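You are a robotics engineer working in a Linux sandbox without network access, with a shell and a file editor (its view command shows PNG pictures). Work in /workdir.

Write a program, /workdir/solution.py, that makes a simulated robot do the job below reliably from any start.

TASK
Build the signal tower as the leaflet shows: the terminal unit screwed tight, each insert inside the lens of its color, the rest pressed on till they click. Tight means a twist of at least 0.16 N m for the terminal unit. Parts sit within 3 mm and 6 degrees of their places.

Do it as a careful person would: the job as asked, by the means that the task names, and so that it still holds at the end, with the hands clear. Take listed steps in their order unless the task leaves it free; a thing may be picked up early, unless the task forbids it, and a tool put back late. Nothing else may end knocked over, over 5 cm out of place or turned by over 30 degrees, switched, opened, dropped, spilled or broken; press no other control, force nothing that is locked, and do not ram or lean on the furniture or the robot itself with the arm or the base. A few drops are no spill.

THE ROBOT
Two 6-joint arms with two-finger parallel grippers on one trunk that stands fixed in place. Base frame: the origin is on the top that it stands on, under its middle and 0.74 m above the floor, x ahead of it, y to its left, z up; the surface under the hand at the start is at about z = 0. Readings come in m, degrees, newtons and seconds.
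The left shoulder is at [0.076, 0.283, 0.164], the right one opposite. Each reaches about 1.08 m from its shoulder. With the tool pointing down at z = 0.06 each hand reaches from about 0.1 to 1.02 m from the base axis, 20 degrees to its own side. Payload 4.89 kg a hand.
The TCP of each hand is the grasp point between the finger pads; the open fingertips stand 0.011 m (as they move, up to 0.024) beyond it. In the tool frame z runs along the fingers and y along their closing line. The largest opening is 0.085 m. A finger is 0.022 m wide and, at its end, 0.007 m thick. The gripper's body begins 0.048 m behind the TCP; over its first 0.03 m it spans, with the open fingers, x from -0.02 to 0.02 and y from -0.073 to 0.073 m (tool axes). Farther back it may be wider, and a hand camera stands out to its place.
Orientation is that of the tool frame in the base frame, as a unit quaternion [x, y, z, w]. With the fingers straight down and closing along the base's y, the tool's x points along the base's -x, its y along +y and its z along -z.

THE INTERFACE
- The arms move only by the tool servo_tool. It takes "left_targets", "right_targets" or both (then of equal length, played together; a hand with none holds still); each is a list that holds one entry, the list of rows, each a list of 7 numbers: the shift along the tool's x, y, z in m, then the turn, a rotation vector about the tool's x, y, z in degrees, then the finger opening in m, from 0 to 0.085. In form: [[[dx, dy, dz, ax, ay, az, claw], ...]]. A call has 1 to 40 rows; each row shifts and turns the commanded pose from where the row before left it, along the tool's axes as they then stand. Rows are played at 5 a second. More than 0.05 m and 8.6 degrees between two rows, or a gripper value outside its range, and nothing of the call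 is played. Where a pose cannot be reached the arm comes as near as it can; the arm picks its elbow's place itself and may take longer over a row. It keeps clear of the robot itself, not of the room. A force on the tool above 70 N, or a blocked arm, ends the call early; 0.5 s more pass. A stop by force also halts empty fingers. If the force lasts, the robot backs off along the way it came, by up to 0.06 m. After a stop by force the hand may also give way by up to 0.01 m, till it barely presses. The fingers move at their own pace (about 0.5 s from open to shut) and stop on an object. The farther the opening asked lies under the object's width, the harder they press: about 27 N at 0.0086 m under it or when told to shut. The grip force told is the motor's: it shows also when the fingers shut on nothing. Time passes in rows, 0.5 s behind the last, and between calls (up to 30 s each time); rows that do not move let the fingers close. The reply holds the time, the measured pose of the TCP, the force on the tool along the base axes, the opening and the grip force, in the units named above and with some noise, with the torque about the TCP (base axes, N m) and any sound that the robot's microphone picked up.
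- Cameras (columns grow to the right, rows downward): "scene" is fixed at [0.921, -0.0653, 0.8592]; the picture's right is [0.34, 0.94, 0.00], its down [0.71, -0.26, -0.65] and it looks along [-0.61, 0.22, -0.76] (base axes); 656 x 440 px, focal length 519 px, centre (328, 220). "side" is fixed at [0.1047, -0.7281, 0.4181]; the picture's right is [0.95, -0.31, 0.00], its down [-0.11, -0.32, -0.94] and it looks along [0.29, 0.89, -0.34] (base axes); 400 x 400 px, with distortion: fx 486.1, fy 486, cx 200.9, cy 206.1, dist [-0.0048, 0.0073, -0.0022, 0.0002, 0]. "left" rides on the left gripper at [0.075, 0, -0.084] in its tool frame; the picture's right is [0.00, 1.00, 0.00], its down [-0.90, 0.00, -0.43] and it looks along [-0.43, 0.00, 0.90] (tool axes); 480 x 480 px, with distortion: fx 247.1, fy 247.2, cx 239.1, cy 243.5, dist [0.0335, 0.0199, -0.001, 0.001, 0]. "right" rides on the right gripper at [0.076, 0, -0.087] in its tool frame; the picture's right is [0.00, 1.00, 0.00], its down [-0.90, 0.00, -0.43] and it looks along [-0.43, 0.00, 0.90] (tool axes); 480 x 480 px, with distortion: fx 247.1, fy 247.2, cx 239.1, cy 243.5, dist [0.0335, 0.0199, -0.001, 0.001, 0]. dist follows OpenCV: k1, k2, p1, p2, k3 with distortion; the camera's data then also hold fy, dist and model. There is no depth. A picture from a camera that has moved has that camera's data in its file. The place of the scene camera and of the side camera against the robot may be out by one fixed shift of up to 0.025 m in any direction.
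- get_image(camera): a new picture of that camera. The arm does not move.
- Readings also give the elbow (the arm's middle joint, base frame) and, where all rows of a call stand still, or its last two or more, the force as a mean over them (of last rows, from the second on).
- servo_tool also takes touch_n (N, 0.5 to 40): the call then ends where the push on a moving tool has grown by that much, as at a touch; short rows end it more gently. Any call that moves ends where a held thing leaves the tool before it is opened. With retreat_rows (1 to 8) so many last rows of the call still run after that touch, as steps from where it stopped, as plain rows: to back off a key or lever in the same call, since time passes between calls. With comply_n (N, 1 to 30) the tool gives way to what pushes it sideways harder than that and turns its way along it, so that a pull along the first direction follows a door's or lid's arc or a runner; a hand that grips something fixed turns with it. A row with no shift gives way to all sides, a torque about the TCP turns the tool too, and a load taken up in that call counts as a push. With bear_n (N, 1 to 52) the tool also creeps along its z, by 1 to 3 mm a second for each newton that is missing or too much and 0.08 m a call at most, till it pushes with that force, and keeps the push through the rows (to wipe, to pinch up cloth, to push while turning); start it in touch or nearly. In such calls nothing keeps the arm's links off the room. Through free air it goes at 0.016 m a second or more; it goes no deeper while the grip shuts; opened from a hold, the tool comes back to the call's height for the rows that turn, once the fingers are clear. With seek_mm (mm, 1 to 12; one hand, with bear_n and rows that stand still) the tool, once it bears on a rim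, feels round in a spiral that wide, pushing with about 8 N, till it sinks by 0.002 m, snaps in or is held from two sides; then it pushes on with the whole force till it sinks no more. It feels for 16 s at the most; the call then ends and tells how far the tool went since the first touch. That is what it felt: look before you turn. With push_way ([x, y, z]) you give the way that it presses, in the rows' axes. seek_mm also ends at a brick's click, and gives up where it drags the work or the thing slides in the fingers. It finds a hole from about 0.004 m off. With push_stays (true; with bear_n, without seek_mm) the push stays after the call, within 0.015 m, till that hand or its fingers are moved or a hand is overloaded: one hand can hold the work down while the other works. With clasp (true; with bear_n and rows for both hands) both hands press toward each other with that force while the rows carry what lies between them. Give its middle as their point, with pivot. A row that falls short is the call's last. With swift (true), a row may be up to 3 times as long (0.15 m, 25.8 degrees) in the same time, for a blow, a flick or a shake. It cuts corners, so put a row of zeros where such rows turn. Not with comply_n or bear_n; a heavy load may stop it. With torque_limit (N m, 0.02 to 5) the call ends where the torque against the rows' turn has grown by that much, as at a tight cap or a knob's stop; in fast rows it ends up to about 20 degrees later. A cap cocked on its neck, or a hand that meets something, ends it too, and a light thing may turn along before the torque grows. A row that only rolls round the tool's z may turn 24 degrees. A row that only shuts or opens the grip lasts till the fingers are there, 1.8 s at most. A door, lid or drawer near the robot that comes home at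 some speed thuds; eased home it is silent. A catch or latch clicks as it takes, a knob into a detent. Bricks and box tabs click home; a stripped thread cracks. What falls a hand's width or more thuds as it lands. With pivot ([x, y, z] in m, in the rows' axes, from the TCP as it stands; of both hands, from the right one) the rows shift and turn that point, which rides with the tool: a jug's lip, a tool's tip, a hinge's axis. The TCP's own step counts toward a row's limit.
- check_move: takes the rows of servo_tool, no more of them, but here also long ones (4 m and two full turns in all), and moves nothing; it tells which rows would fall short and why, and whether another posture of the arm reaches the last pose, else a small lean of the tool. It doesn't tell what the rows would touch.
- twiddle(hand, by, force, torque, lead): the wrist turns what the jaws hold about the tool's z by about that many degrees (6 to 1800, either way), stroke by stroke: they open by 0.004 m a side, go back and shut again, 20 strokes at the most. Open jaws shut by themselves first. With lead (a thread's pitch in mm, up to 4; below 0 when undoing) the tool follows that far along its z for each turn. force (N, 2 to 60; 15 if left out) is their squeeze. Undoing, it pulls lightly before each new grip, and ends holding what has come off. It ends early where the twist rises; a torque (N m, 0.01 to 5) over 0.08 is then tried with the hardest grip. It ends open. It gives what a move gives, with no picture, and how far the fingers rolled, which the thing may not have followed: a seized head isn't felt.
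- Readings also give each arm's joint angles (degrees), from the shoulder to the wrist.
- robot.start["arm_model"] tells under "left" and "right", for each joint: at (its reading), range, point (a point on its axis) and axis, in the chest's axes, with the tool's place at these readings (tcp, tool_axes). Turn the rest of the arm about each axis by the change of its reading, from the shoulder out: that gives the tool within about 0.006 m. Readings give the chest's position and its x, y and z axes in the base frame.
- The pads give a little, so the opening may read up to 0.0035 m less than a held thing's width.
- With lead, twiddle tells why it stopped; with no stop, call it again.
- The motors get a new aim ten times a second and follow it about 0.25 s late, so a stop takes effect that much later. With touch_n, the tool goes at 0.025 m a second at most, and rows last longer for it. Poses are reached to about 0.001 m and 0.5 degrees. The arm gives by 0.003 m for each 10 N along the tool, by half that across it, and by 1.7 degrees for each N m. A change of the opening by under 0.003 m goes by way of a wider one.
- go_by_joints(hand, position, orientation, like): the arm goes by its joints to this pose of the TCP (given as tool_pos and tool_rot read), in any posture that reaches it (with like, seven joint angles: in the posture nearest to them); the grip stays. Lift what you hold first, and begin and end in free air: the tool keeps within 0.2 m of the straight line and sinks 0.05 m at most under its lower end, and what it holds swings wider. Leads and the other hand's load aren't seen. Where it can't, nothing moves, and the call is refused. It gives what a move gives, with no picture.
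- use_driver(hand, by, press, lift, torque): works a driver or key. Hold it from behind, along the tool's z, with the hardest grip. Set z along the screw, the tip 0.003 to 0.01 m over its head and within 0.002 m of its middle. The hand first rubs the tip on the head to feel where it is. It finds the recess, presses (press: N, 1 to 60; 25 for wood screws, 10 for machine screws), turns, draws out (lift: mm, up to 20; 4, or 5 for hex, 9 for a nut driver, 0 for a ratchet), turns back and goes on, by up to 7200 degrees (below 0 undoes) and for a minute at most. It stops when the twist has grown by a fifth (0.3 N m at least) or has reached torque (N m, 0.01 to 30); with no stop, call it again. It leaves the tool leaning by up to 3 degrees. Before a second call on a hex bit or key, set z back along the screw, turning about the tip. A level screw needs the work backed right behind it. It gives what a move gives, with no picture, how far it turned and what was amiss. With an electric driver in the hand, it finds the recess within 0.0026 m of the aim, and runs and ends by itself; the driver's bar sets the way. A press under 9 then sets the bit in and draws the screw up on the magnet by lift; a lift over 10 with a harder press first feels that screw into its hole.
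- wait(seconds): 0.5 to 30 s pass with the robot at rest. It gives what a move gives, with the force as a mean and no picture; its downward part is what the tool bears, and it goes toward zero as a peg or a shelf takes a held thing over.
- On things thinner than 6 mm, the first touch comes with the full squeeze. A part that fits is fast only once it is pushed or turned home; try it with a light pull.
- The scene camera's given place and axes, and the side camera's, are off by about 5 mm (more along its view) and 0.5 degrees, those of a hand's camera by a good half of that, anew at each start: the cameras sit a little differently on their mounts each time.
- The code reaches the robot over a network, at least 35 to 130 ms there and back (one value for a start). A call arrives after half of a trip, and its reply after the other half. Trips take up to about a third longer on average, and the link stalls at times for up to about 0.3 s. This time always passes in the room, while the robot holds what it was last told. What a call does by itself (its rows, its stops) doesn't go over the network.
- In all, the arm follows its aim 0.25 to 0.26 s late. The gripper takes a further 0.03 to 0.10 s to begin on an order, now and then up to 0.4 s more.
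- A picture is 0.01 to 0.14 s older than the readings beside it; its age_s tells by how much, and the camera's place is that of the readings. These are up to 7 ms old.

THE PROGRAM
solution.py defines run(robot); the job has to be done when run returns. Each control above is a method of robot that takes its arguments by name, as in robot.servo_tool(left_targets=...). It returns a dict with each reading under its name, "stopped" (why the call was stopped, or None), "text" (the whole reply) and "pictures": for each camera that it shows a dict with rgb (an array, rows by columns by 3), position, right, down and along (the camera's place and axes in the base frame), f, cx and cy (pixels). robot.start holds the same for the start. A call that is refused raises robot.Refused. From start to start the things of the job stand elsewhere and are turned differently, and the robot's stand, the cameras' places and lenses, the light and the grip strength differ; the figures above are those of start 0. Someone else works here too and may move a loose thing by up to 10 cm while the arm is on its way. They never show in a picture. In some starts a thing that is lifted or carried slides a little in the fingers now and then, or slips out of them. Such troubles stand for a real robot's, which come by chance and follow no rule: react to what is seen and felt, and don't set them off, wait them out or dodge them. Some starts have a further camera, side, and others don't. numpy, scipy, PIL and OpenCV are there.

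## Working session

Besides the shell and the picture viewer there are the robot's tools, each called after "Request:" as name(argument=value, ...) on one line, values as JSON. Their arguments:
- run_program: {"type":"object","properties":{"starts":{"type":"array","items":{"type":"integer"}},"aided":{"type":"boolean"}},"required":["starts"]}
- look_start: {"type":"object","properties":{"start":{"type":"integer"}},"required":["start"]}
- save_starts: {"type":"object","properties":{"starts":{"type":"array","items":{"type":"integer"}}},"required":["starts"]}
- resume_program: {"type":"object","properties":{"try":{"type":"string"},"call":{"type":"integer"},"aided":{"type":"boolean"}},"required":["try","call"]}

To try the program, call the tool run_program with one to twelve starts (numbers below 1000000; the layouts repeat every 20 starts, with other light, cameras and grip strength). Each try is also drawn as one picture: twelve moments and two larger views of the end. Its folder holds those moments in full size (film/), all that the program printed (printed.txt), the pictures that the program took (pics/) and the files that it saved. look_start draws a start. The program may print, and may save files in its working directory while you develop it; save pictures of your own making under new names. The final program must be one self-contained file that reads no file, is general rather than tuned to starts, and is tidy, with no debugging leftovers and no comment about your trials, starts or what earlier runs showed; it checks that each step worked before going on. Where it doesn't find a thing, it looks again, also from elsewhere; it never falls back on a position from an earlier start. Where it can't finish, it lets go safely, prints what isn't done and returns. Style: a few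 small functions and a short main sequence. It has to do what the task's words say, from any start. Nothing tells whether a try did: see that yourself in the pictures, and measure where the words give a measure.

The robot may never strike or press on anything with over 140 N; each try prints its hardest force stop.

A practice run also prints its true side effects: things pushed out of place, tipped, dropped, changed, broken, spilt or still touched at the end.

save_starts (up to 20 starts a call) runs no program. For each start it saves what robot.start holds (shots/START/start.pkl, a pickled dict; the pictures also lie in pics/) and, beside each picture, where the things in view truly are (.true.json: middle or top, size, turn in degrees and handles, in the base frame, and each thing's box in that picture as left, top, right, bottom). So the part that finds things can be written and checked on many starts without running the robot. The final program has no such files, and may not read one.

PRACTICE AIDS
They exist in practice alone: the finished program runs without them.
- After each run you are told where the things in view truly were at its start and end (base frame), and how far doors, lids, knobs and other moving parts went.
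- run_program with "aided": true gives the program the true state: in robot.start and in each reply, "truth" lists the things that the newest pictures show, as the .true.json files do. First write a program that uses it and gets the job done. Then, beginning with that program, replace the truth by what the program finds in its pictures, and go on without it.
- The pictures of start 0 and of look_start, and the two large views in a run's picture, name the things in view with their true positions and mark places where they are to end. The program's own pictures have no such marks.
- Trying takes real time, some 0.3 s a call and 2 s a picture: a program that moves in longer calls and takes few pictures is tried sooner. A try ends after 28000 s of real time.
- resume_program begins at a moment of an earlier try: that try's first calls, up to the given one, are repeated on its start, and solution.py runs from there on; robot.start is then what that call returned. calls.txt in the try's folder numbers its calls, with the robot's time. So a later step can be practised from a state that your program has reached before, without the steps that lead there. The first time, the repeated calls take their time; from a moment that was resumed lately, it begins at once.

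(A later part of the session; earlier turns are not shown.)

```bash
cd /workdir && sed "s/stopped in row \([0-9]*\) (right hand): the force on the tool changed by as much as was asked; the commanded pose now lies on the row's line, as far along as the tool got/TOUCH/; s/stopped in row 2 (right hand): it sank and bears again, or is held from two sides; the commanded pose is now the measured one/SANK/" runs/018_start20/out.txt | grep -v " up " | tail -62 | cut -c1-220; grep -h -o "heard: [a-z, ]*" runs/015_*/printed.txt | sort | uniq -c
```

```text
terminal unit (0.0045, 0) feel t 32.7 [314.3 150.8  71.6  89.8  -0.2] [0.1, 0.5, 0.1] 0.0535 ["TOUCH"] [ 4.   2.  14.5] 0
   seek t 38.5 [310.2 148.2  63.3  89.8  -0.1] [0.6, 0.6, -0.2] 0.0535 ['the right tool went since the first touch: [-0.0043, -0.0024, -0.0079]', 'SANK'] [0.  0.  6.5] 0
terminal unit (0, -0.0035) feel t 46.0 [310.1 148.   63.8  89.8   0.2] [1.2, 4.3, 0.0] 0.0535 ["TOUCH"] [0.  0.  6.5] 0
   seek t 50.4 [310.1 148.1  63.8  89.7   0.2] [0.4, 0.0, 1.2] 0.0535 ['the right tool went since the first touch: [0.0, 0.0, 0.0]', 'SANK'] [0.  0.  6.5] 0
terminal unit (0.002, 0.001) feel t 57.4 [311.4 150.8  71.   90.4  -0.2] [-0.9, -0.1, 0.0] 0.0535 ["TOUCH"] [ 1.   2.  13.5] 0
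   seek t 60.5 [310.3 148.4  63.9  90.4  -0.4] [-0.3, 0.2, 0.0] 0.0535 ['the right tool went since the first touch: [-0.0014, -0.0024, -0.0068]', 'SANK'] [0.  0.  6.5] 0
terminal unit (0, 0) feel t 67.5 [309.5 149.8  70.   90.4  -0.2] [0.6, -1.8, 1.0] 0.0535 ["TOUCH"] [ 0.   1.  12.5] 1
   seek t 72.5 [309.9 148.4  64.1  89.8   0.1] [0.5, 1.0, 0.9] 0.0535 ['the right tool went since the first touch: [0.0003, -0.001, -0.0049]', 'SANK'] [0.  0.  6.5] 0
   released t 73.5 [309.9 148.4  64.   89.8   0.1] [-0.7, -0.1, -0.2] 0.0774 [] [0.  0.  6.5] 0
   screwed t 149.6 [310.2 150.   60.6 -24.8   0.6] [-0.2, 1.4, 0.3] 0.0847 [] [0.  0.  0.5] 0
   top 0.0001 t 156.7 [309.9 150.1 127.1 -24.8  -0. ] [0.1, -0.4, -0.8] 0.0 [] [0.  0.  0.5] 0
green insert (0.0045, 0) feel t 178.1 [314.2 149.8 106.2 105.2  -0. ] [-0.9, 0.2, -0.4] 0.019 ["TOUCH"] [4.  1.  7.5] 1
   seek t 183.3 [310.8 147.8  99.  105.3   0. ] [-0.6, 0.0, 1.0] 0.019 ['the right tool went since the first touch: [-0.0035, -0.0022, -0.007]', 'SANK'] [ 0.  -1.   0.5] 1
green insert (0, -0.0035) feel t 191.2 [310.5 147.4 101.5 105.2   0.2] [0.2, 1.7, 1.3] 0.0183 ["TOUCH"] [ 0.  -1.   0.5] 1
   seek t 196.2 [309.7 149.  101.4 105.   -0.8] [1.6, -0.5, 0.7] 0.0183 ['the right tool went since the first touch: [-0.0008, 0.0015, 0.0002]', 'SANK'] [0.  0.  0.5] 1
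green insert (0.002, 0.001) feel t 203.8 [312.4 151.1 108.2 105.   -0. ] [-0.4, -0.4, 0.5] 0.0183 ["TOUCH"] [2.  3.  7.5] 1
   seek t 208.8 [310.8 148.9 101.2 105.1  -0.7] [-0.5, -0.4, 1.5] 0.0183 ['the right tool went since the first touch: [-0.0018, -0.0022, -0.0069]', 'SANK'] [0.  0.  0.5] 0
green insert (0, 0) feel t 216.3 [310.6 150.3 107.3 105.1   0. ] [1.2, 0.1, 0.2] 0.0183 ["TOUCH"] [0.  2.  6.5] 1
   seek t 219.9 [310.2 148.2 101.4 105.1  -0.4] [0.9, -0.1, 0.3] 0.0183 ['the right tool went since the first touch: [-0.0004, -0.0018, -0.0058]', 'SANK'] [0.  0.  0.5] 1
   released t 220.9 [310.2 148.2 101.3 105.1  -0.4] [0.2, 0.9, 0.5] 0.0434 [] [0.  0.  0.5] 0
   top 0.0001 t 227.1 [309.6 149.5 150.8 105.1  -0.4] [-0.3, -0.3, 0.3] 0.0 [] [0.  0.  0.5] 0
green lens (0.0045, 0) feel t 250.2 [314.9 149.9 109.2  44.8  -0.4] [-0.2, 0.7, 0.3] 0.0526 ["TOUCH"] [6.  1.  7.5] 0
   seek t 256.3 [309.5 149.3 102.8  44.8  -0.6] [-1.1, 0.9, 1.1] 0.0526 ['the right tool went since the first touch: [-0.0055, -0.0006, -0.0063]', 'heard: snap', 'SANK'] [0.  0.  0.5] 1
      pull t 257.3 [309.5 149.2 102.8  44.8  -0.6] [-0.2, 0.1, -2.9] 0.0526 [] [0.  0.  0.5] 1
      pull t 258.2 [309.5 149.2 102.8  44.8  -0.6] [0.4, 1.3, -6.1] 0.0526 [] [0.  0.  0.5] 1
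      pull t 259.2 [309.6 149.2 102.9  44.8  -0.7] [1.3, 0.9, -9.1] 0.0526 [] [1.  0.  0.5] 1
      pull t 260.2 [309.6 149.1 103.9  44.8  -0.7] [0.0, 0.3, -8.2] 0.0526 [] [1.  0.  1.5] 1
      pull t 261.2 [309.8 149.2 108.3  44.8  -0.7] [0.6, -1.1, -1.5] 0.0526 ['heard: pop'] [1.  0.  5.5] 1
green lens (0, -0.0035) feel t 269.2 [309.3 148.4 107.8  45.4   0.2] [-3.2, 5.6, -0.6] 0.0526 ["TOUCH"] [0.  0.  5.5] 1
   seek t 275.3 [308.8 149.8 102.9  45.3  -0.6] [1.1, -0.2, 1.3] 0.0526 ['the right tool went since the first touch: [-0.0005, 0.0011, -0.004]', 'heard: snap', 'SANK'] [0.  1.  0.5] 1
      pull t 276.3 [308.8 149.8 102.9  45.3  -0.6] [0.5, 1.5, -3.1] 0.0526 [] [0.  1.  0.5] 1
      pull t 277.3 [308.8 149.8 102.9  45.3  -0.6] [0.8, 0.3, -5.1] 0.0526 [] [0.  1.  0.5] 1
      pull t 278.3 [308.8 149.8 103.   45.3  -0.7] [0.8, 0.2, -7.6] 0.0526 [] [0.  1.  0.5] 2
      pull t 279.3 [308.9 149.8 104.1  45.3  -0.7] [1.1, 1.1, -9.6] 0.0526 [] [0.  1.  1.5] 2
      pull t 280.2 [308.8 149.7 108.3  45.3  -0.7] [-1.6, -1.8, 0.5] 0.0526 ['heard: pop'] [0.  1.  6.5] 2
green lens (0.002, 0.001) feel t 287.9 [311.  151.  107.2  44.9  -0.3] [-1.3, 0.9, 1.2] 0.0526 ["TOUCH"] [2.  2.  5.5] 1
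   seek t 292.2 [308.9 149.  102.6  44.3   1.5] [-0.4, -0.3, 0.7] 0.0526 ['the right tool went since the first touch: [-0.002, -0.0022, -0.0046]', 'heard: snap', 'SANK'] [0.  0.  0.5] 1
      pull t 293.2 [308.9 149.  102.6  44.3   1.5] [1.2, 0.1, -2.1] 0.0526 [] [0.  0.  0.5] 1
      pull t 294.2 [308.9 149.  102.7  44.3   1.5] [0.1, 0.8, -5.4] 0.0526 [] [0.  0.  0.5] 1
      pull t 295.2 [309.  149.1 102.8  44.3   1.4] [0.4, 0.0, -9.5] 0.0526 [] [0.  0.  0.5] 1
      pull t 296.2 [308.9 149.  103.8  44.3   1.3] [-0.2, -0.4, -9.8] 0.0526 [] [0.  0.  1.5] 1
      pull t 297.2 [309.  149.2 107.2  44.3   1.4] [-0.6, -1.5, -1.9] 0.0526 [] [0.  0.  5.5] 1
      pull t 298.2 [308.8 149.2 108.8  44.3   1.4] [-0.1, -0.9, -1.2] 0.0526 ['heard: pop'] [0.  0.  6.5] 1
      push t 299.2 [308.8 149.2 108.4  44.3   1.3] [-0.1, -0.5, 1.2] 0.0526 [] [0.  0.  6.5] 1
      push t 300.2 [309.  149.1 107.5  44.3   1.4] [-0.3, 0.5, 3.7] 0.0526 [] [0.  0.  5.5] 1
      push t 301.1 [309.  149.1 107.   44.3   1.4] [0.4, 0.2, 3.8] 0.0526 [] [0.  0.  5.5] 1
      push t 302.1 [309.  149.1 107.1  44.3   1.4] [-0.3, 0.2, 5.6] 0.0526 [] [0.  0.  4.5] 1
      push t 303.1 [309.  149.1 106.6  44.3   1.3] [-0.7, -1.7, 5.9] 0.0526 [] [0.  0.  4.5] 1
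      push t 304.1 [309.  149.  105.7  44.3   1.3] [-0.8, -1.6, 8.7] 0.0526 [] [0.  0.  3.5] 1
      push t 305.1 [309.  149.  105.4  44.3   1.3] [-0.8, -1.7, 8.6] 0.0526 [] [0.  0.  3.5] 1
      push t 306.1 [309.  149.2 104.9  44.3   1.3] [-1.1, -3.1, 10.6] 0.0526 [] [0.  0.  2.5] 1
      push t 307.1 [309.  149.2 104.8  44.3   1.3] [-1.4, -2.9, 11.2] 0.0526 [] [0.  0.  2.5] 1
      push t 308.1 [308.9 149.1 102.4  44.3   1.4] [-1.5, -3.0, 8.4] 0.0526 ['heard: snap'] [0.  0.  0.5] 1
green lens (0, 0) feel t 316.0 [310.3 149.6 106.4  45.3  -0.6] [0.4, -0.1, -2.6] 0.0526 ["TOUCH"] [1.  1.  4.5] 3
   seek t 321.4 [309.9 149.4 103.1  44.8   0.4] [-0.7, -0.8, 0.7] 0.0526 ['the right tool went since the first touch: [-0.0005, -0.0004, -0.0028]', 'heard: snap', 'SANK'] [1.  0.  0.5] 2
      pull t 322.4 [309.9 149.4 103.1  44.8   0.4] [-0.1, -0.2, -3.0] 0.0526 [] [1.  0.  0.5] 2
      pull t 323.4 [309.9 149.4 103.1  44.8   0.4] [-0.4, 0.5, -6.0] 0.0526 [] [1.  0.  0.5] 2
      pull t 324.4 [309.9 149.4 103.2  44.8   0.2] [0.7, -0.2, -8.6] 0.0526 [] [1.  0.  1.5] 2
      pull t 325.4 [309.8 149.3 104.3  44.8   0.2] [1.0, -0.4, -9.3] 0.0526 [] [1.  0.  2.5] 2
      pull t 326.4 [309.8 149.2 108.8  44.8   0.2] [-0.1, -1.5, -0.7] 0.0526 ['heard: pop'] [1.  0.  6.5] 2
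   released t 327.4 [309.9 149.6 108.   44.8   0.2] [0.1, -0.8, 0.6] 0.0772 [] [1.  0.  6.5] 2
   top 0.0003 t 334.3 [310.4 149.9 172.2  44.8   0.1] [0.0, -0.1, -0.4] 0.0 [] [0.  0.  0.5] 1
      2 heard: pop
     51 heard: snap
```

```bash
cd /workdir && wc -l src/* dev/* && cat src/a_things.py src/b_vision.py
```

```text
  144 src/a_things.py
  168 src/b_vision.py
   93 src/c_body.py
   85 src/d_bench.py
  173 src/e_arms.py
  315 src/f_task.py
   39 dev/ba.py
    2 dev/build.sh
   18 dev/cam.py
   10 dev/data.py
   26 dev/exp1.py
   18 dev/exp2.py
   41 dev/exp3.py
   77 dev/hook.py
   68 dev/lib0.py
   22 dev/logs.py
   29 dev/mod.py
   21 dev/mont.py
   24 dev/ov.py
    2 dev/passive.py
   15 dev/show.py
 1390 total
"""Builds the signal tower of the leaflet: terminal unit, three inserts with their lenses, buzzer, cap.

Things are found by drawing their shapes into the pictures of the hand cameras and moving them till
the colors agree. A pose is (x, y, z, yaw, lean) in m and degrees, of a thing's middle or of a TCP.
"""
import copy
import itertools

import cv2
import numpy as np
from scipy import ndimage, optimize
from scipy.spatial.transform import Rotation

# ---------------------------------------------------------------- the things

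NOTHING, DARK, LIGHT, PLAIN, WHITE, RED, AMBER, GREEN, ANY = range(9)
ANGLES = np.linspace(0, 2 * np.pi, 24, endpoint=False)
CIRCLE = np.c_[np.cos(ANGLES), np.sin(ANGLES), 0 * ANGLES]
SQUARE = np.sign(CIRCLE + [1e-6, 1e-6, 0])
SCREWS = np.array([[x, y, 9.0] for x in (-33, 33) for y in (-33, 33)])
SLIDE = [[0.004, 0, 0, 0, 0], [0, 0.004, 0, 0, 0]]
RISE, SPIN, TIP = [0, 0, 0.004, 0, 0], [0, 0, 0, 10, 0], [0, 0, 0, 0, 8]


def cos(degrees):
    return np.cos(np.radians(degrees))


def sin(degrees):
    return np.sin(np.radians(degrees))


def wrap(degrees):
    return (degrees + 180) % 360 - 180


def frame(pose):
    """Axes of a pose; with a positive lean the top leans against the direction of the yaw."""
    (c, a), (s, b) = cos(pose.T[3:]), sin(pose.T[3:])
    return np.array([[c * a, s * a, b], [-s, c, 0 * c], [-c * b, -s * b, a]]).T


def turned(*profile, at=(0, 0)):
    """Convex pieces (corners, color) of a round body; profile: (height, radius, color from there on) in mm."""
    rings = [(CIRCLE * radius + [*at, z]) / 1000 for z, radius, _ in profile]
    return [(np.r_[low, high], step[2]) for low, high, step in zip(rings, rings[1:], profile)]


def slab(half_x, half_y, height, color, ridge=None):
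    """The convex piece of a box in mm, or of a wedge with its ridge at this x."""
    foot = SQUARE * [half_x, half_y, 0]
    top = foot + [0, 0, height] if ridge is None else foot * [0, 1, 0] + [ridge, 0, height]
    return [(np.r_[foot, top] / 1000, color)]


class Thing:
    """A shape of convex pieces, listed from the bottom up, and its pose once it is found."""

    def __init__(self, name, pieces):
        corners = np.array([piece[0] for piece in pieces])
        self.name, self.colors, self.pose = name, [piece[1] for piece in pieces], None
        self.radius, _, self.height = corners.max((0, 1))
        self.corners = corners - [0, 0, self.height / 2]
        self.levels = np.maximum.accumulate(self.corners[:, :, 2].mean(1)) + 1e-6 * np.arange(len(pieces))


class Fixture(Thing):
    """A thing that stays where it is; steps: the boxes (x, half x, half y, top) in mm that it fills."""
    postures = [(yaw, 0) for yaw in range(-45, 46, 15)]

    def __init__(self, name, pieces, steps):
        super().__init__(name, pieces)
        self.steps = np.array(steps) / 1000

    def resting(self, x, y, yaw, lean, support):
        return np.array([x, y, self.height / 2, yaw, lean])

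    def freedom(self, pose):
        return [*np.multiply(SLIDE, self.radius / 0.02), SPIN]

    def blocks(self):
        x, y, _, yaw, _ = self.pose
        return [(x + at * cos(yaw), y + at * sin(yaw), yaw, half_x, half_y, 0, top) for at, half_x, half_y, top in self.steps]


class Part(Thing):
    """A part of the tower; low: how near to its foot the pads may come, rise: what it adds to the tower."""
    postures = [(0, 0), (0, 180)] + [(yaw, 90) for yaw in range(0, 360, 30)]

    def __init__(self, name, pieces, low, rise):
        super().__init__(name, pieces)
        self.low, self.rise = low, rise

    def resting(self, x, y, yaw, lean, support):
        """Its pose where it stands, lies or leans on a surface."""
        return np.array([x, y, support + abs(cos(lean)) * self.height / 2 + abs(sin(lean)) * self.radius, yaw, lean])

    def freedom(self, pose):
        return [*SLIDE, SPIN] if pose[4] % 180 else SLIDE

    def blocks(self):
        x, y, z, yaw, lean = self.pose
        top = z + self.resting(x, y, yaw, lean, 0)[2]
        if abs(sin(lean)) > 0.9:
            return [(x, y, yaw, self.height / 2 + abs(cos(lean)) * self.radius, self.radius, 0, top)]
        return [(x, y, yaw, abs(sin(lean)) * self.height / 2, 0, self.radius, top)]


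def socket(z):
    """The black spigot of a module, with the gold contact in its socket."""
    return turned((z, 20.5, DARK), (z + 7, 20.5, DARK)) + turned((z + 1, 4.5, AMBER), (z + 1, 4.5, AMBER))


def insert(name, color):
    shape = turned((0, 6, PLAIN), (7.5, 6, color), (7.5, 9.5, color), (28.5, 9.5, color), (31, 7, color))
    return Part(name + ' insert', shape, low=0.010, rise=0)


def lens(name, color):
    shape = turned((0, 26.5, color), (36, 26.5, DARK), (44, 26.5, DARK)) + socket(44)
    return Part(name + ' lens', shape, low=0.015, rise=0.044)


def kit():
    """The parts in the leaflet's order."""
    terminal = turned((0, 26.5, DARK), (36, 26.5, DARK)) + socket(36)
    buzzer = turned((0, 26.5, PLAIN), (30, 26.5, LIGHT), (30, 26.5, DARK)) + socket(30)[:1]
    cap = turned((0, 26.5, PLAIN), (15.5, 26.5, WHITE), (20, 12, WHITE))
    return [Part('terminal unit', terminal, low=0.007, rise=0.036),
            insert('green', GREEN), lens('green', GREEN), insert('amber', AMBER), lens('amber', AMBER),
            insert('red', RED), lens('red', RED),
            Part('buzzer', buzzer, low=0.005, rise=0.030), Part('top cap', cap, low=0.003, rise=0.020)]


def fixtures():
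    """The leaflet on its stand, the base plate with its post, and the lamp stand."""
    screws = [turned((8.1, 5.4, DARK), (9.5, 4.5, DARK), at=screw[:2])[0] for screw in SCREWS]
    post = turned((8, 13, PLAIN), (30, 13, PLAIN)) + turned((30, 10, PLAIN), (44, 10, PLAIN))
    stairs = [(7.5 * k, 100 - 7.5 * k, 213, 27 * (k + 1)) for k in range(10)]
    return (Fixture('leaflet', slab(96, 210, 265, ANY, ridge=50), stairs),
            Fixture('base plate', slab(45, 45, 8, LIGHT) + screws + post, [(0, 45, 45, 8), (0, 12, 12, 44)]),
            Fixture('lamp stand', slab(22.5, 80, 12, LIGHT), [(0, 23, 80, 12)]))


# ---------------------------------------------------------------- seeing

GRID = np.stack(np.meshgrid(np.arange(-0.1, 0.9, 0.004), np.arange(-0.9, 0.9, 0.004), [0.0], indexing='ij'), -1)[:, :, 0]


def ramp(value, zero, one):
    return np.clip((value - zero) / (one - zero), 0, 1)


def color_shares(rgb):
    """For each pixel, from 0 to 1: how well it agrees with each color. The blue mat sets the white balance."""
    rgb = cv2.GaussianBlur(rgb.astype(np.float32), (0, 0), 0.6) + 4
    blue = (rgb[..., 2] > 1.35 * rgb[..., 0]) & (rgb[..., 2] > 1.1 * rgb[..., 1]) & (rgb[..., 2] > 60)
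    rgb /= np.median(rgb[blue], 0) if blue.any() else rgb.mean()
    u, v, glow = np.log(rgb[..., 0] / rgb[..., 1]), np.log(rgb[..., 1] / rgb[..., 2]), rgb.mean(2)
    clear = ((np.hypot(u, v) < 0.08) & (glow > 0.5)).astype(np.float32)
    light = (cv2.blur(glow * clear, (81, 81)) + 0.01) / (cv2.blur(clear, (81, 81)) + 0.01)
    glow = np.log(glow / light)
    red = ramp(u - v, 0.15, 0.5)
    green = ramp(v - u, 0.15, 0.5) * ramp(u, 0.22, 0.07)
    amber = ramp(v, 0.38, 0.68) * ramp(u, 0.1, 0.25) * (1 - red)
    rest = np.maximum(0, 1 - red - green - amber)
    blueness = np.maximum(0, rgb[..., 2] - 0.6 * rgb[..., 0]) / 0.4 / light
    mat = rest * ramp(blueness / np.maximum(cv2.dilate(blueness, np.ones((7, 7))), 0.6), 0.3, 0.7)
    plain = rest - mat
    dark, white = plain * ramp(glow, -0.2, -0.6), plain * ramp(glow, -0.05, 0.3)
    return np.dstack([0 * mat + 0.5, dark, plain - dark, 0.75 * plain, white, red, amber, green, 1 - mat])


def edge_strengths(rgb):
    """Between neighboring rows and columns: 1 on the very crest of a color edge, else near 0."""
    smooth = cv2.GaussianBlur(rgb.astype(np.float32), (0, 0), 0.7)
    floor = 1.5 + 0.03 * smooth.mean(2)
    steps = [np.linalg.norm(np.diff(smooth, axis=axis, append=smooth.take([-1], axis)), axis=2) for axis in (0, 1)]
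    return [(step / np.maximum(cv2.dilate(step, np.ones(size)), 2 * floor)) ** 2 for step, size in zip(steps, ((7, 1), (1, 7)))]


class View:
    """An undistorted picture of a hand camera, as evidence from -100 to 100 for each color."""

    def __init__(self, picture, mount):
        self.given_axes = Rotation.from_matrix(np.array([picture[k] for k in ('right', 'down', 'along')]).T)
        self.given_place = np.array(picture['position'])
        self.lens = np.array([[picture['f'], 0, picture['cx']], [0, picture['fy'], picture['cy']], [0, 0, 1]])
        raw, bend = np.ascontiguousarray(picture['rgb']), np.array(picture['dist'])
        self.rgb = cv2.undistort(raw, self.lens, bend)
        self.usable = cv2.undistort(np.full(raw.shape[:2], 255, np.uint8), self.lens, bend) == 255
        self.evidence = np.round(200 * color_shares(self.rgb) - 100).astype(np.int8)
        self.edges = edge_strengths(self.rgb)
        self.remount(mount)

    def remount(self, mount):
        """Applies the camera's shift and turn on its mount, both in its own axes."""
        self.place = self.given_place + self.given_axes.apply(mount[:3])
        self.axes = (self.given_axes * Rotation.from_rotvec(mount[3:])).as_matrix()

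    def project(self, points):
        seen = (points - self.place) @ self.axes
        depth = np.maximum(seen[..., 2:], 0.02 * abs(seen).sum(-1, keepdims=True))
        return seen[..., :2] / depth * self.lens.diagonal()[:2] + self.lens[:2, 2]

    def sample(self, image, points):
        """The values of an image where a grid of points shows; 0 outside."""
        return cv2.remap(image.astype(np.float32), self.project(points).astype(np.float32), None, cv2.INTER_LINEAR)

    def draw(self, thing, pose):
        """The window of the picture that a thing takes up, and its colors in there."""
        axes = frame(pose)
        pixels = self.project(thing.corners @ axes.T + pose[:3])
        low = np.clip(pixels.min((0, 1)) - 4, 0, self.usable.shape[::-1]).astype(int)
        high = np.clip(pixels.max((0, 1)) + 5, 0, self.usable.shape[::-1]).astype(int)
        canvas = np.zeros((high - low)[::-1], np.uint8)
        if canvas.size:
            outward = pixels - pixels.mean(1, keepdims=True)
            pixels -= 0.5 * outward / (np.hypot(outward[..., :1], outward[..., 1:]) + 0.1)  # filling adds half a pixel
            for k in np.argsort(-abs(thing.levels - (self.place - pose[:3]) @ axes[:, 2])):
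                paint(canvas, pixels[k] - low, thing.colors[k])
        return np.s_[low[1]:high[1], low[0]:high[0]], canvas

    def hide_balls(self, balls):
        """Takes the robot's own body out of the evidence."""
        hidden = np.zeros(self.usable.shape, np.uint8)
        for *centre, radius in balls:
            sight = centre - self.place
            if sight @ self.axes[:, 2] > radius / 2:
                rim = (1.1 * radius + 0.004) * CIRCLE[:, :2] @ np.linalg.svd([sight])[2][1:]
                paint(hidden, self.project(centre + rim), 1)
        self.usable &= hidden == 0

    def without(self, known, mat):
        """A copy in which known parts hide what they cover; known fixtures and the room speak for nothing."""
        view = copy.copy(self)
        view.usable, view.evidence = self.usable.copy(), self.evidence.copy()
        rays = np.dstack([*np.indices(self.usable.shape)[::-1], self.usable * 0 + 1]) @ (self.axes @ np.linalg.inv(self.lens)).T
        ground = self.place[:2] + rays[..., :2] * self.place[2] / np.maximum(-rays[..., 2:], 1e-3)
        room = ((ground < mat[0]) | (ground > mat[1])).any(2)
        view.evidence[room] = np.minimum(view.evidence[room], 0)
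        for thing in known:
            window, canvas = self.draw(thing, thing.pose)
            if not canvas.size:
                continue
            covered = cv2.dilate(canvas, np.ones((5, 5))) > 0
            if isinstance(thing, Part):
                view.usable[window] &= ~covered
            else:
                evidence = view.evidence[window]
                covered &= cv2.dilate((np.take_along_axis(evidence, canvas[..., None], 2) > 0).astype(np.uint8), np.ones((5, 5))) > 0
                evidence[covered] = np.minimum(evidence[covered], 0)
        return view

    def shows(self, thing, pose):
        """Whether nearly all of a thing at this pose would be in plain sight."""
        return self.sample(self.usable, thing.corners @ frame(pose).T + pose[:3]).mean() > 0.9

    def agreement(self, thing, pose):
        """For a thing at this pose: agreeing less disagreeing pixels, the edges that it meets, its usable pixels."""
        window, canvas = self.draw(thing, pose)
        usable = self.usable[window]
        rows, columns = np.nonzero(canvas * usable)
        edges = (self.edges[0][window][:-1][(canvas[1:] != canvas[:-1]) & usable[1:]].sum()
                 + self.edges[1][window][:, :-1][(canvas[:, 1:] != canvas[:, :-1]) & usable[:, 1:]].sum())
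        return self.evidence[window][rows, columns, canvas[rows, columns]].sum() / 100, edges, len(rows)


def paint(canvas, pixels, value):
    cv2.fillConvexPoly(canvas, cv2.convexHull(np.round(pixels * 16).astype(np.int32)), value, shift=4)


def score(thing, pose, views, sharp=0.0):
    return sum(np.dot(view.agreement(thing, pose), [1, sharp, 0]) for view in views)


def quality(thing, pose, views):
    """From -1 to 1: how well the usable pixels of a thing agree with it."""
    agree, _, count = np.sum([view.agreement(thing, pose) for view in views], 0)
    return agree / (count + 20)


def fit(thing, pose, views, steps, sharp=0.0):
    """The pose that agrees best, sought from this one along the given steps; sharp: the weight of the edges."""
    steps = np.array(steps, float)
    start = np.r_[np.zeros((1, len(steps))), np.eye(len(steps))]
    best = optimize.minimize(lambda amounts: -score(thing, pose + amounts @ steps, views, sharp), start[0], method='Nelder-Mead',
                             options=dict(initial_simplex=start, xatol=0.05 if sharp else 0.2, fatol=np.inf))
    return pose + best.x @ steps


def fit_finely(thing, pose, views, steps):
    return fit(thing, fit(thing, pose, views, steps), views, np.multiply(steps, 0.3), sharp=3.0)


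def filled(views, z):
    """Over the grid at this height: 1 where all views show something, 0 where they show the mat, nan where none looks."""
    seen = sum(view.sample(view.usable, GRID + [0, 0, z]) for view in views)
    stuff = sum(view.sample(view.usable * (view.evidence[..., ANY] > 0), GRID + [0, 0, z]) for view in views)
    return stuff / np.where(seen > 0.5, seen, np.nan)


def lumps(cells, least):
    """The middles of the lumps among these grid cells that are at least this wide, the widest first."""
    depth, found = ndimage.gaussian_filter(ndimage.distance_transform_edt(cells) * 0.004, 0.7), []
    while depth.max() > least / 2 and len(found) < 16:
        middle = GRID[np.unravel_index(depth.argmax(), depth.shape)]
        depth[np.linalg.norm(GRID - middle, axis=2) < 1.1 * depth.max() + 0.006] = 0
        found.append(middle[:2])
    return found
```

```bash
cd /workdir && cat src/c_body.py src/d_bench.py
```

```text
# ---------------------------------------------------------------- the robot's body

SHOULDERS = {'left': np.array([0.06, 0.42, 0.164]), 'right': np.array([0.06, -0.42, 0.164])}
UPPER_ARM, FOREARM, WRIST_SIDE, WRIST_LINK, HAND = 0.425, 0.392, 0.134, 0.1, 0.242
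DOWN = np.diag([-1.0, 1.0, -1.0])
UP = np.array([0.0, 0.0, 1.0])


def rod(start, end, radius, count):
    """Balls (x, y, z, radius) from one point to another."""
    centres = np.linspace(start, end, count, axis=-2)
    return np.concatenate([centres, np.full(centres.shape[:-1] + (1,), radius)], -1)


TRUNK = np.r_[rod([0, 0, 0.01], [0, 0, 0.09], 0.054, 4), rod([-0.02, 0, 0.13], [-0.07, 0, 0.73], 0.035, 18)]
FEET = {hand: rod(shoulder * [1, 1, 0], shoulder, 0.08, 4) for hand, shoulder in SHOULDERS.items()}


def fingertip(opening):
    """How far the fingertips stand beyond the TCP."""
    return np.interp(opening, [0.02, 0.055, 0.07, 0.085], [0.024, 0.0205, 0.017, 0.011])


def hand_balls(opening):
    """Balls in the tool's frame that fill the pads (the first 20), the knuckles, the palm and the camera."""
    tip, y = fingertip(opening), opening / 2
    pads = [rod([x, s * (y + 0.003), tip - 0.005], [x, s * (y + 0.007), tip - 0.04], 0.0058, 5)
            for x in (-0.0055, 0.0055) for s in (-1, 1)]
    knuckles = [rod([0, s * (y + 0.011), tip - 0.055], [0, s * 0.046, -0.08], 0.021, 3) for s in (-1, 1)]
    return np.concatenate(pads + knuckles + [rod([0, 0, -0.085], [0, 0, -0.2], 0.04, 5),
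                                             rod([-0.033, 0, -0.1], [0.081, 0, -0.1], 0.027, 3)])


def heading(hand, wrist):
    """The direction in degrees of the plane in which the arm bends."""
    x, y = (wrist - SHOULDERS[hand])[..., :2].T
    side = np.sign(SHOULDERS[hand][1])
    return np.degrees(np.arctan2(y, x) + side * np.arcsin(np.minimum(1, WRIST_SIDE / np.hypot(x, y))))


def body(hand, poses, balls):
    """The balls of the hand and the arm at each of these TCP poses, and whether the joints reach it."""
    shoulder, axes = SHOULDERS[hand], frame(poses) @ DOWN
    wrist = poses[:, :3] - HAND * axes[:, :, 2]
    angle, side = heading(hand, wrist), np.sign(shoulder[1])
    across = np.c_[-sin(angle), cos(angle), 0 * angle]
    link = np.cross(axes[:, :, 2], across)
    bend = np.linalg.norm(link, axis=1)
    link /= bend[:, None] + 1e-9
    inward = -side * WRIST_SIDE * across
    end = wrist - WRIST_LINK * link - inward
    span = np.linalg.norm(end - shoulder, axis=1, keepdims=True)
    along, aim = (span ** 2 + UPPER_ARM ** 2 - FOREARM ** 2) / (2 * span), (end - shoulder) / span
    elbow = shoulder + along * aim + np.sqrt(np.maximum(0, UPPER_ARM ** 2 - along ** 2)) * np.cross(aim, across)
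    reached = ((0.168 < span[:, 0]) & (span[:, 0] < 0.81) & (bend > 0.4) & (abs(angle) < 168)
               & (np.hypot(*(wrist - shoulder)[:, :2].T) > 0.17) & ((axes[:, :, 0] * link).sum(1) < cos(14)))
    tool = np.dstack([poses[:, None, :3] + balls[:, :3] @ axes.transpose(0, 2, 1), np.tile(balls[:, 3], (len(poses), 1))])
    links = [rod(end + inward, wrist, 0.062, 3), rod(end, end + inward, 0.08, 3), rod(elbow, end, 0.07, 7),
             rod(shoulder + inward, elbow + inward, 0.075, 6)]
    return np.concatenate([tool] + links, 1), reached


def distance(balls, blocks):
    """From each ball to the nearest block. A block stands on the bench: (x, y, yaw, half x, half y, rounding, top)."""
    x, y, z, radius = np.moveaxis(balls, -1, 0)
    least = np.inf
    for at_x, at_y, yaw, half_x, half_y, rounding, top in blocks:
        u = np.maximum(0, abs((x - at_x) * cos(yaw) + (y - at_y) * sin(yaw)) - half_x)
        v = np.maximum(0, abs((y - at_y) * cos(yaw) - (x - at_x) * sin(yaw)) - half_y)
        least = np.minimum(least, np.maximum(0, np.sqrt(u * u + v * v) - rounding) ** 2 + np.maximum(0, z - top) ** 2)
    return np.sqrt(least) - radius


def clearance(hand, poses, balls, blocks):
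    """The least distance of hand and arm from the blocks at each pose, and of all but the pads from the bench."""
    balls, reached = body(hand, poses, balls)
    gaps = np.minimum(distance(balls, blocks).min(1), (balls[:, 20:, 2] - balls[:, 20:, 3]).min(1) + 0.01)
    return np.where(reached, gaps, -1)


def sweep(hand, start, goal, per_row=1):
    """Poses from one pose to another that go round the arm's foot, spaced for the rows of a move."""
    ends = np.array([start, goal], float)
    facing = heading(hand, ends[:, :3] - HAND * (frame(ends) @ DOWN)[:, :, 2])
    x, y = (ends[:, :2] - SHOULDERS[hand][:2]).T
    polar = np.c_[np.degrees(np.arctan2(y, x)), np.hypot(x, y), ends[:, 2], facing + wrap(ends[:, 3] - facing), ends[:, 4]]
    change = polar[1] - polar[0]
    length = np.linalg.norm([np.radians(change[0]) * polar[:, 1].max(), change[1], change[2]])
    rows = int(max(length / 0.04, np.hypot(change[3], change[4]) / 8)) + 1
    bearing, distance, *rest = np.linspace(*polar, rows * per_row + 1)[1:].T
    return np.column_stack([SHOULDERS[hand][:2] + np.c_[distance * cos(bearing), distance * sin(bearing)], *rest])


# ---------------------------------------------------------------- what is where

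POST_TOP = 0.030


class Trouble(Exception):
    """A step did not work out."""


class Bench:
    """What is known of the things and of the mat that they lie on."""

    def __init__(self):
        self.parts, self.built = kit(), []
        self.leaflet, self.plate, self.stand = self.fixtures = fixtures()
        self.mat = None

    def known(self, but=()):
        return [thing for thing in (*self.fixtures, *self.parts) if thing.pose is not None and thing not in but]

    def loose(self):
        return [part for part in self.parts if part not in self.built]

    def seat(self, part):
        """The pose of a part in the finished tower."""
        below = self.parts[:self.parts.index(part)]
        return part.resting(*self.plate.pose[:2], 0, 0, POST_TOP + sum(lower.rise for lower in below))

    def support(self, x, y):
        """The height of the surface at this spot."""
        for flat in self.known(but=[self.leaflet, *self.parts]):
            _, half_x, half_y, top = flat.steps[0]
            if (abs(([x, y, 0] - flat.pose[:3]) @ frame(flat.pose))[:2] < [half_x, half_y]).all():
                return top
        return 0.0

    def blocks(self, but=()):
        """The things and the back wall as obstacles; till the leaflet is found, it may stand anywhere ahead."""
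        if self.leaflet.pose is None:
            return [(1, 0, 0, 0.65, 1, 0, self.leaflet.height)]
        return [(self.mat[1][0] + 1, 0, 0, 1, 2, 0, 2)] + [block for thing in self.known(but) for block in thing.blocks()]

    def measure_mat(self, views):
        patches, _ = ndimage.label(ndimage.binary_opening(filled(views, 0) < 0.5, iterations=2))
        cells = GRID[patches == np.bincount(patches[patches > 0]).argmax()][:, :2]
        self.mat = cells.min(0) + 0.005, cells.max(0) - 0.005

    def best_guess(self, wanted, spot, views):
        """Which of the wanted things explains a lump best, and at which pose."""
        views = [view for view in views if view.sample(view.usable, np.array([[[*spot, 0.02]]])) > 0] or views
        near = sorted(views, key=lambda view: np.linalg.norm(view.place - [*spot, 0]))[:5]
        guesses = [(thing, thing.resting(*spot, *posture, self.support(*spot))) for thing in wanted for posture in thing.postures]
        guesses.sort(key=lambda guess: -score(*guess, near))
        guesses = guesses[:4] + [guess for guess in guesses[4:] if not guess[1][3:].any() and score(*guess, near) > 0]
        fitted = [(thing, fit(thing, pose, near, thing.freedom(pose))) for thing, pose in guesses]
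        return max(fitted, key=lambda guess: score(*guess, views, sharp=1.0))

    def find(self, wanted, views, least=0.01):
        """Gives a pose to each of the wanted things that the views show; tells whether all are found."""
        wanted = list(wanted)
        while wanted:
            rest = [view.without(self.known(but=wanted), self.mat) for view in views]
            guesses = [self.best_guess(wanted, spot, rest) for spot in lumps(filled(rest, 0.012) > 0.6, least)]
            before = len(wanted)
            for thing, pose in sorted(guesses, key=lambda guess: -score(*guess, rest)):
                taken = [block for part in self.known(but=[*self.fixtures, *wanted]) for block in part.blocks()]
                if thing in wanted and quality(thing, pose, rest) > 0.35 and distance(np.r_[pose[:3], 0.006], taken) > 0:
                    thing.pose = pose
                    wanted.remove(thing)
            if len(wanted) == before:
                break
        return not wanted

    def update(self, views):
        """Forgets the loose parts that the views do not show where they were, and seeks the missing ones."""
        for part in self.loose():
            if part.pose is not None:
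                rest = [view.without(self.known(but=[part]), self.mat) for view in views]
                if any(view.shows(part, part.pose) for view in rest):
                    pose = fit(part, part.pose, rest, part.freedom(part.pose))
                    if quality(part, pose, rest) < 0.25 or np.linalg.norm((pose - part.pose)[:3]) > 0.008:
                        part.pose = None
        return self.find([part for part in self.loose() if part.pose is None], views)
```

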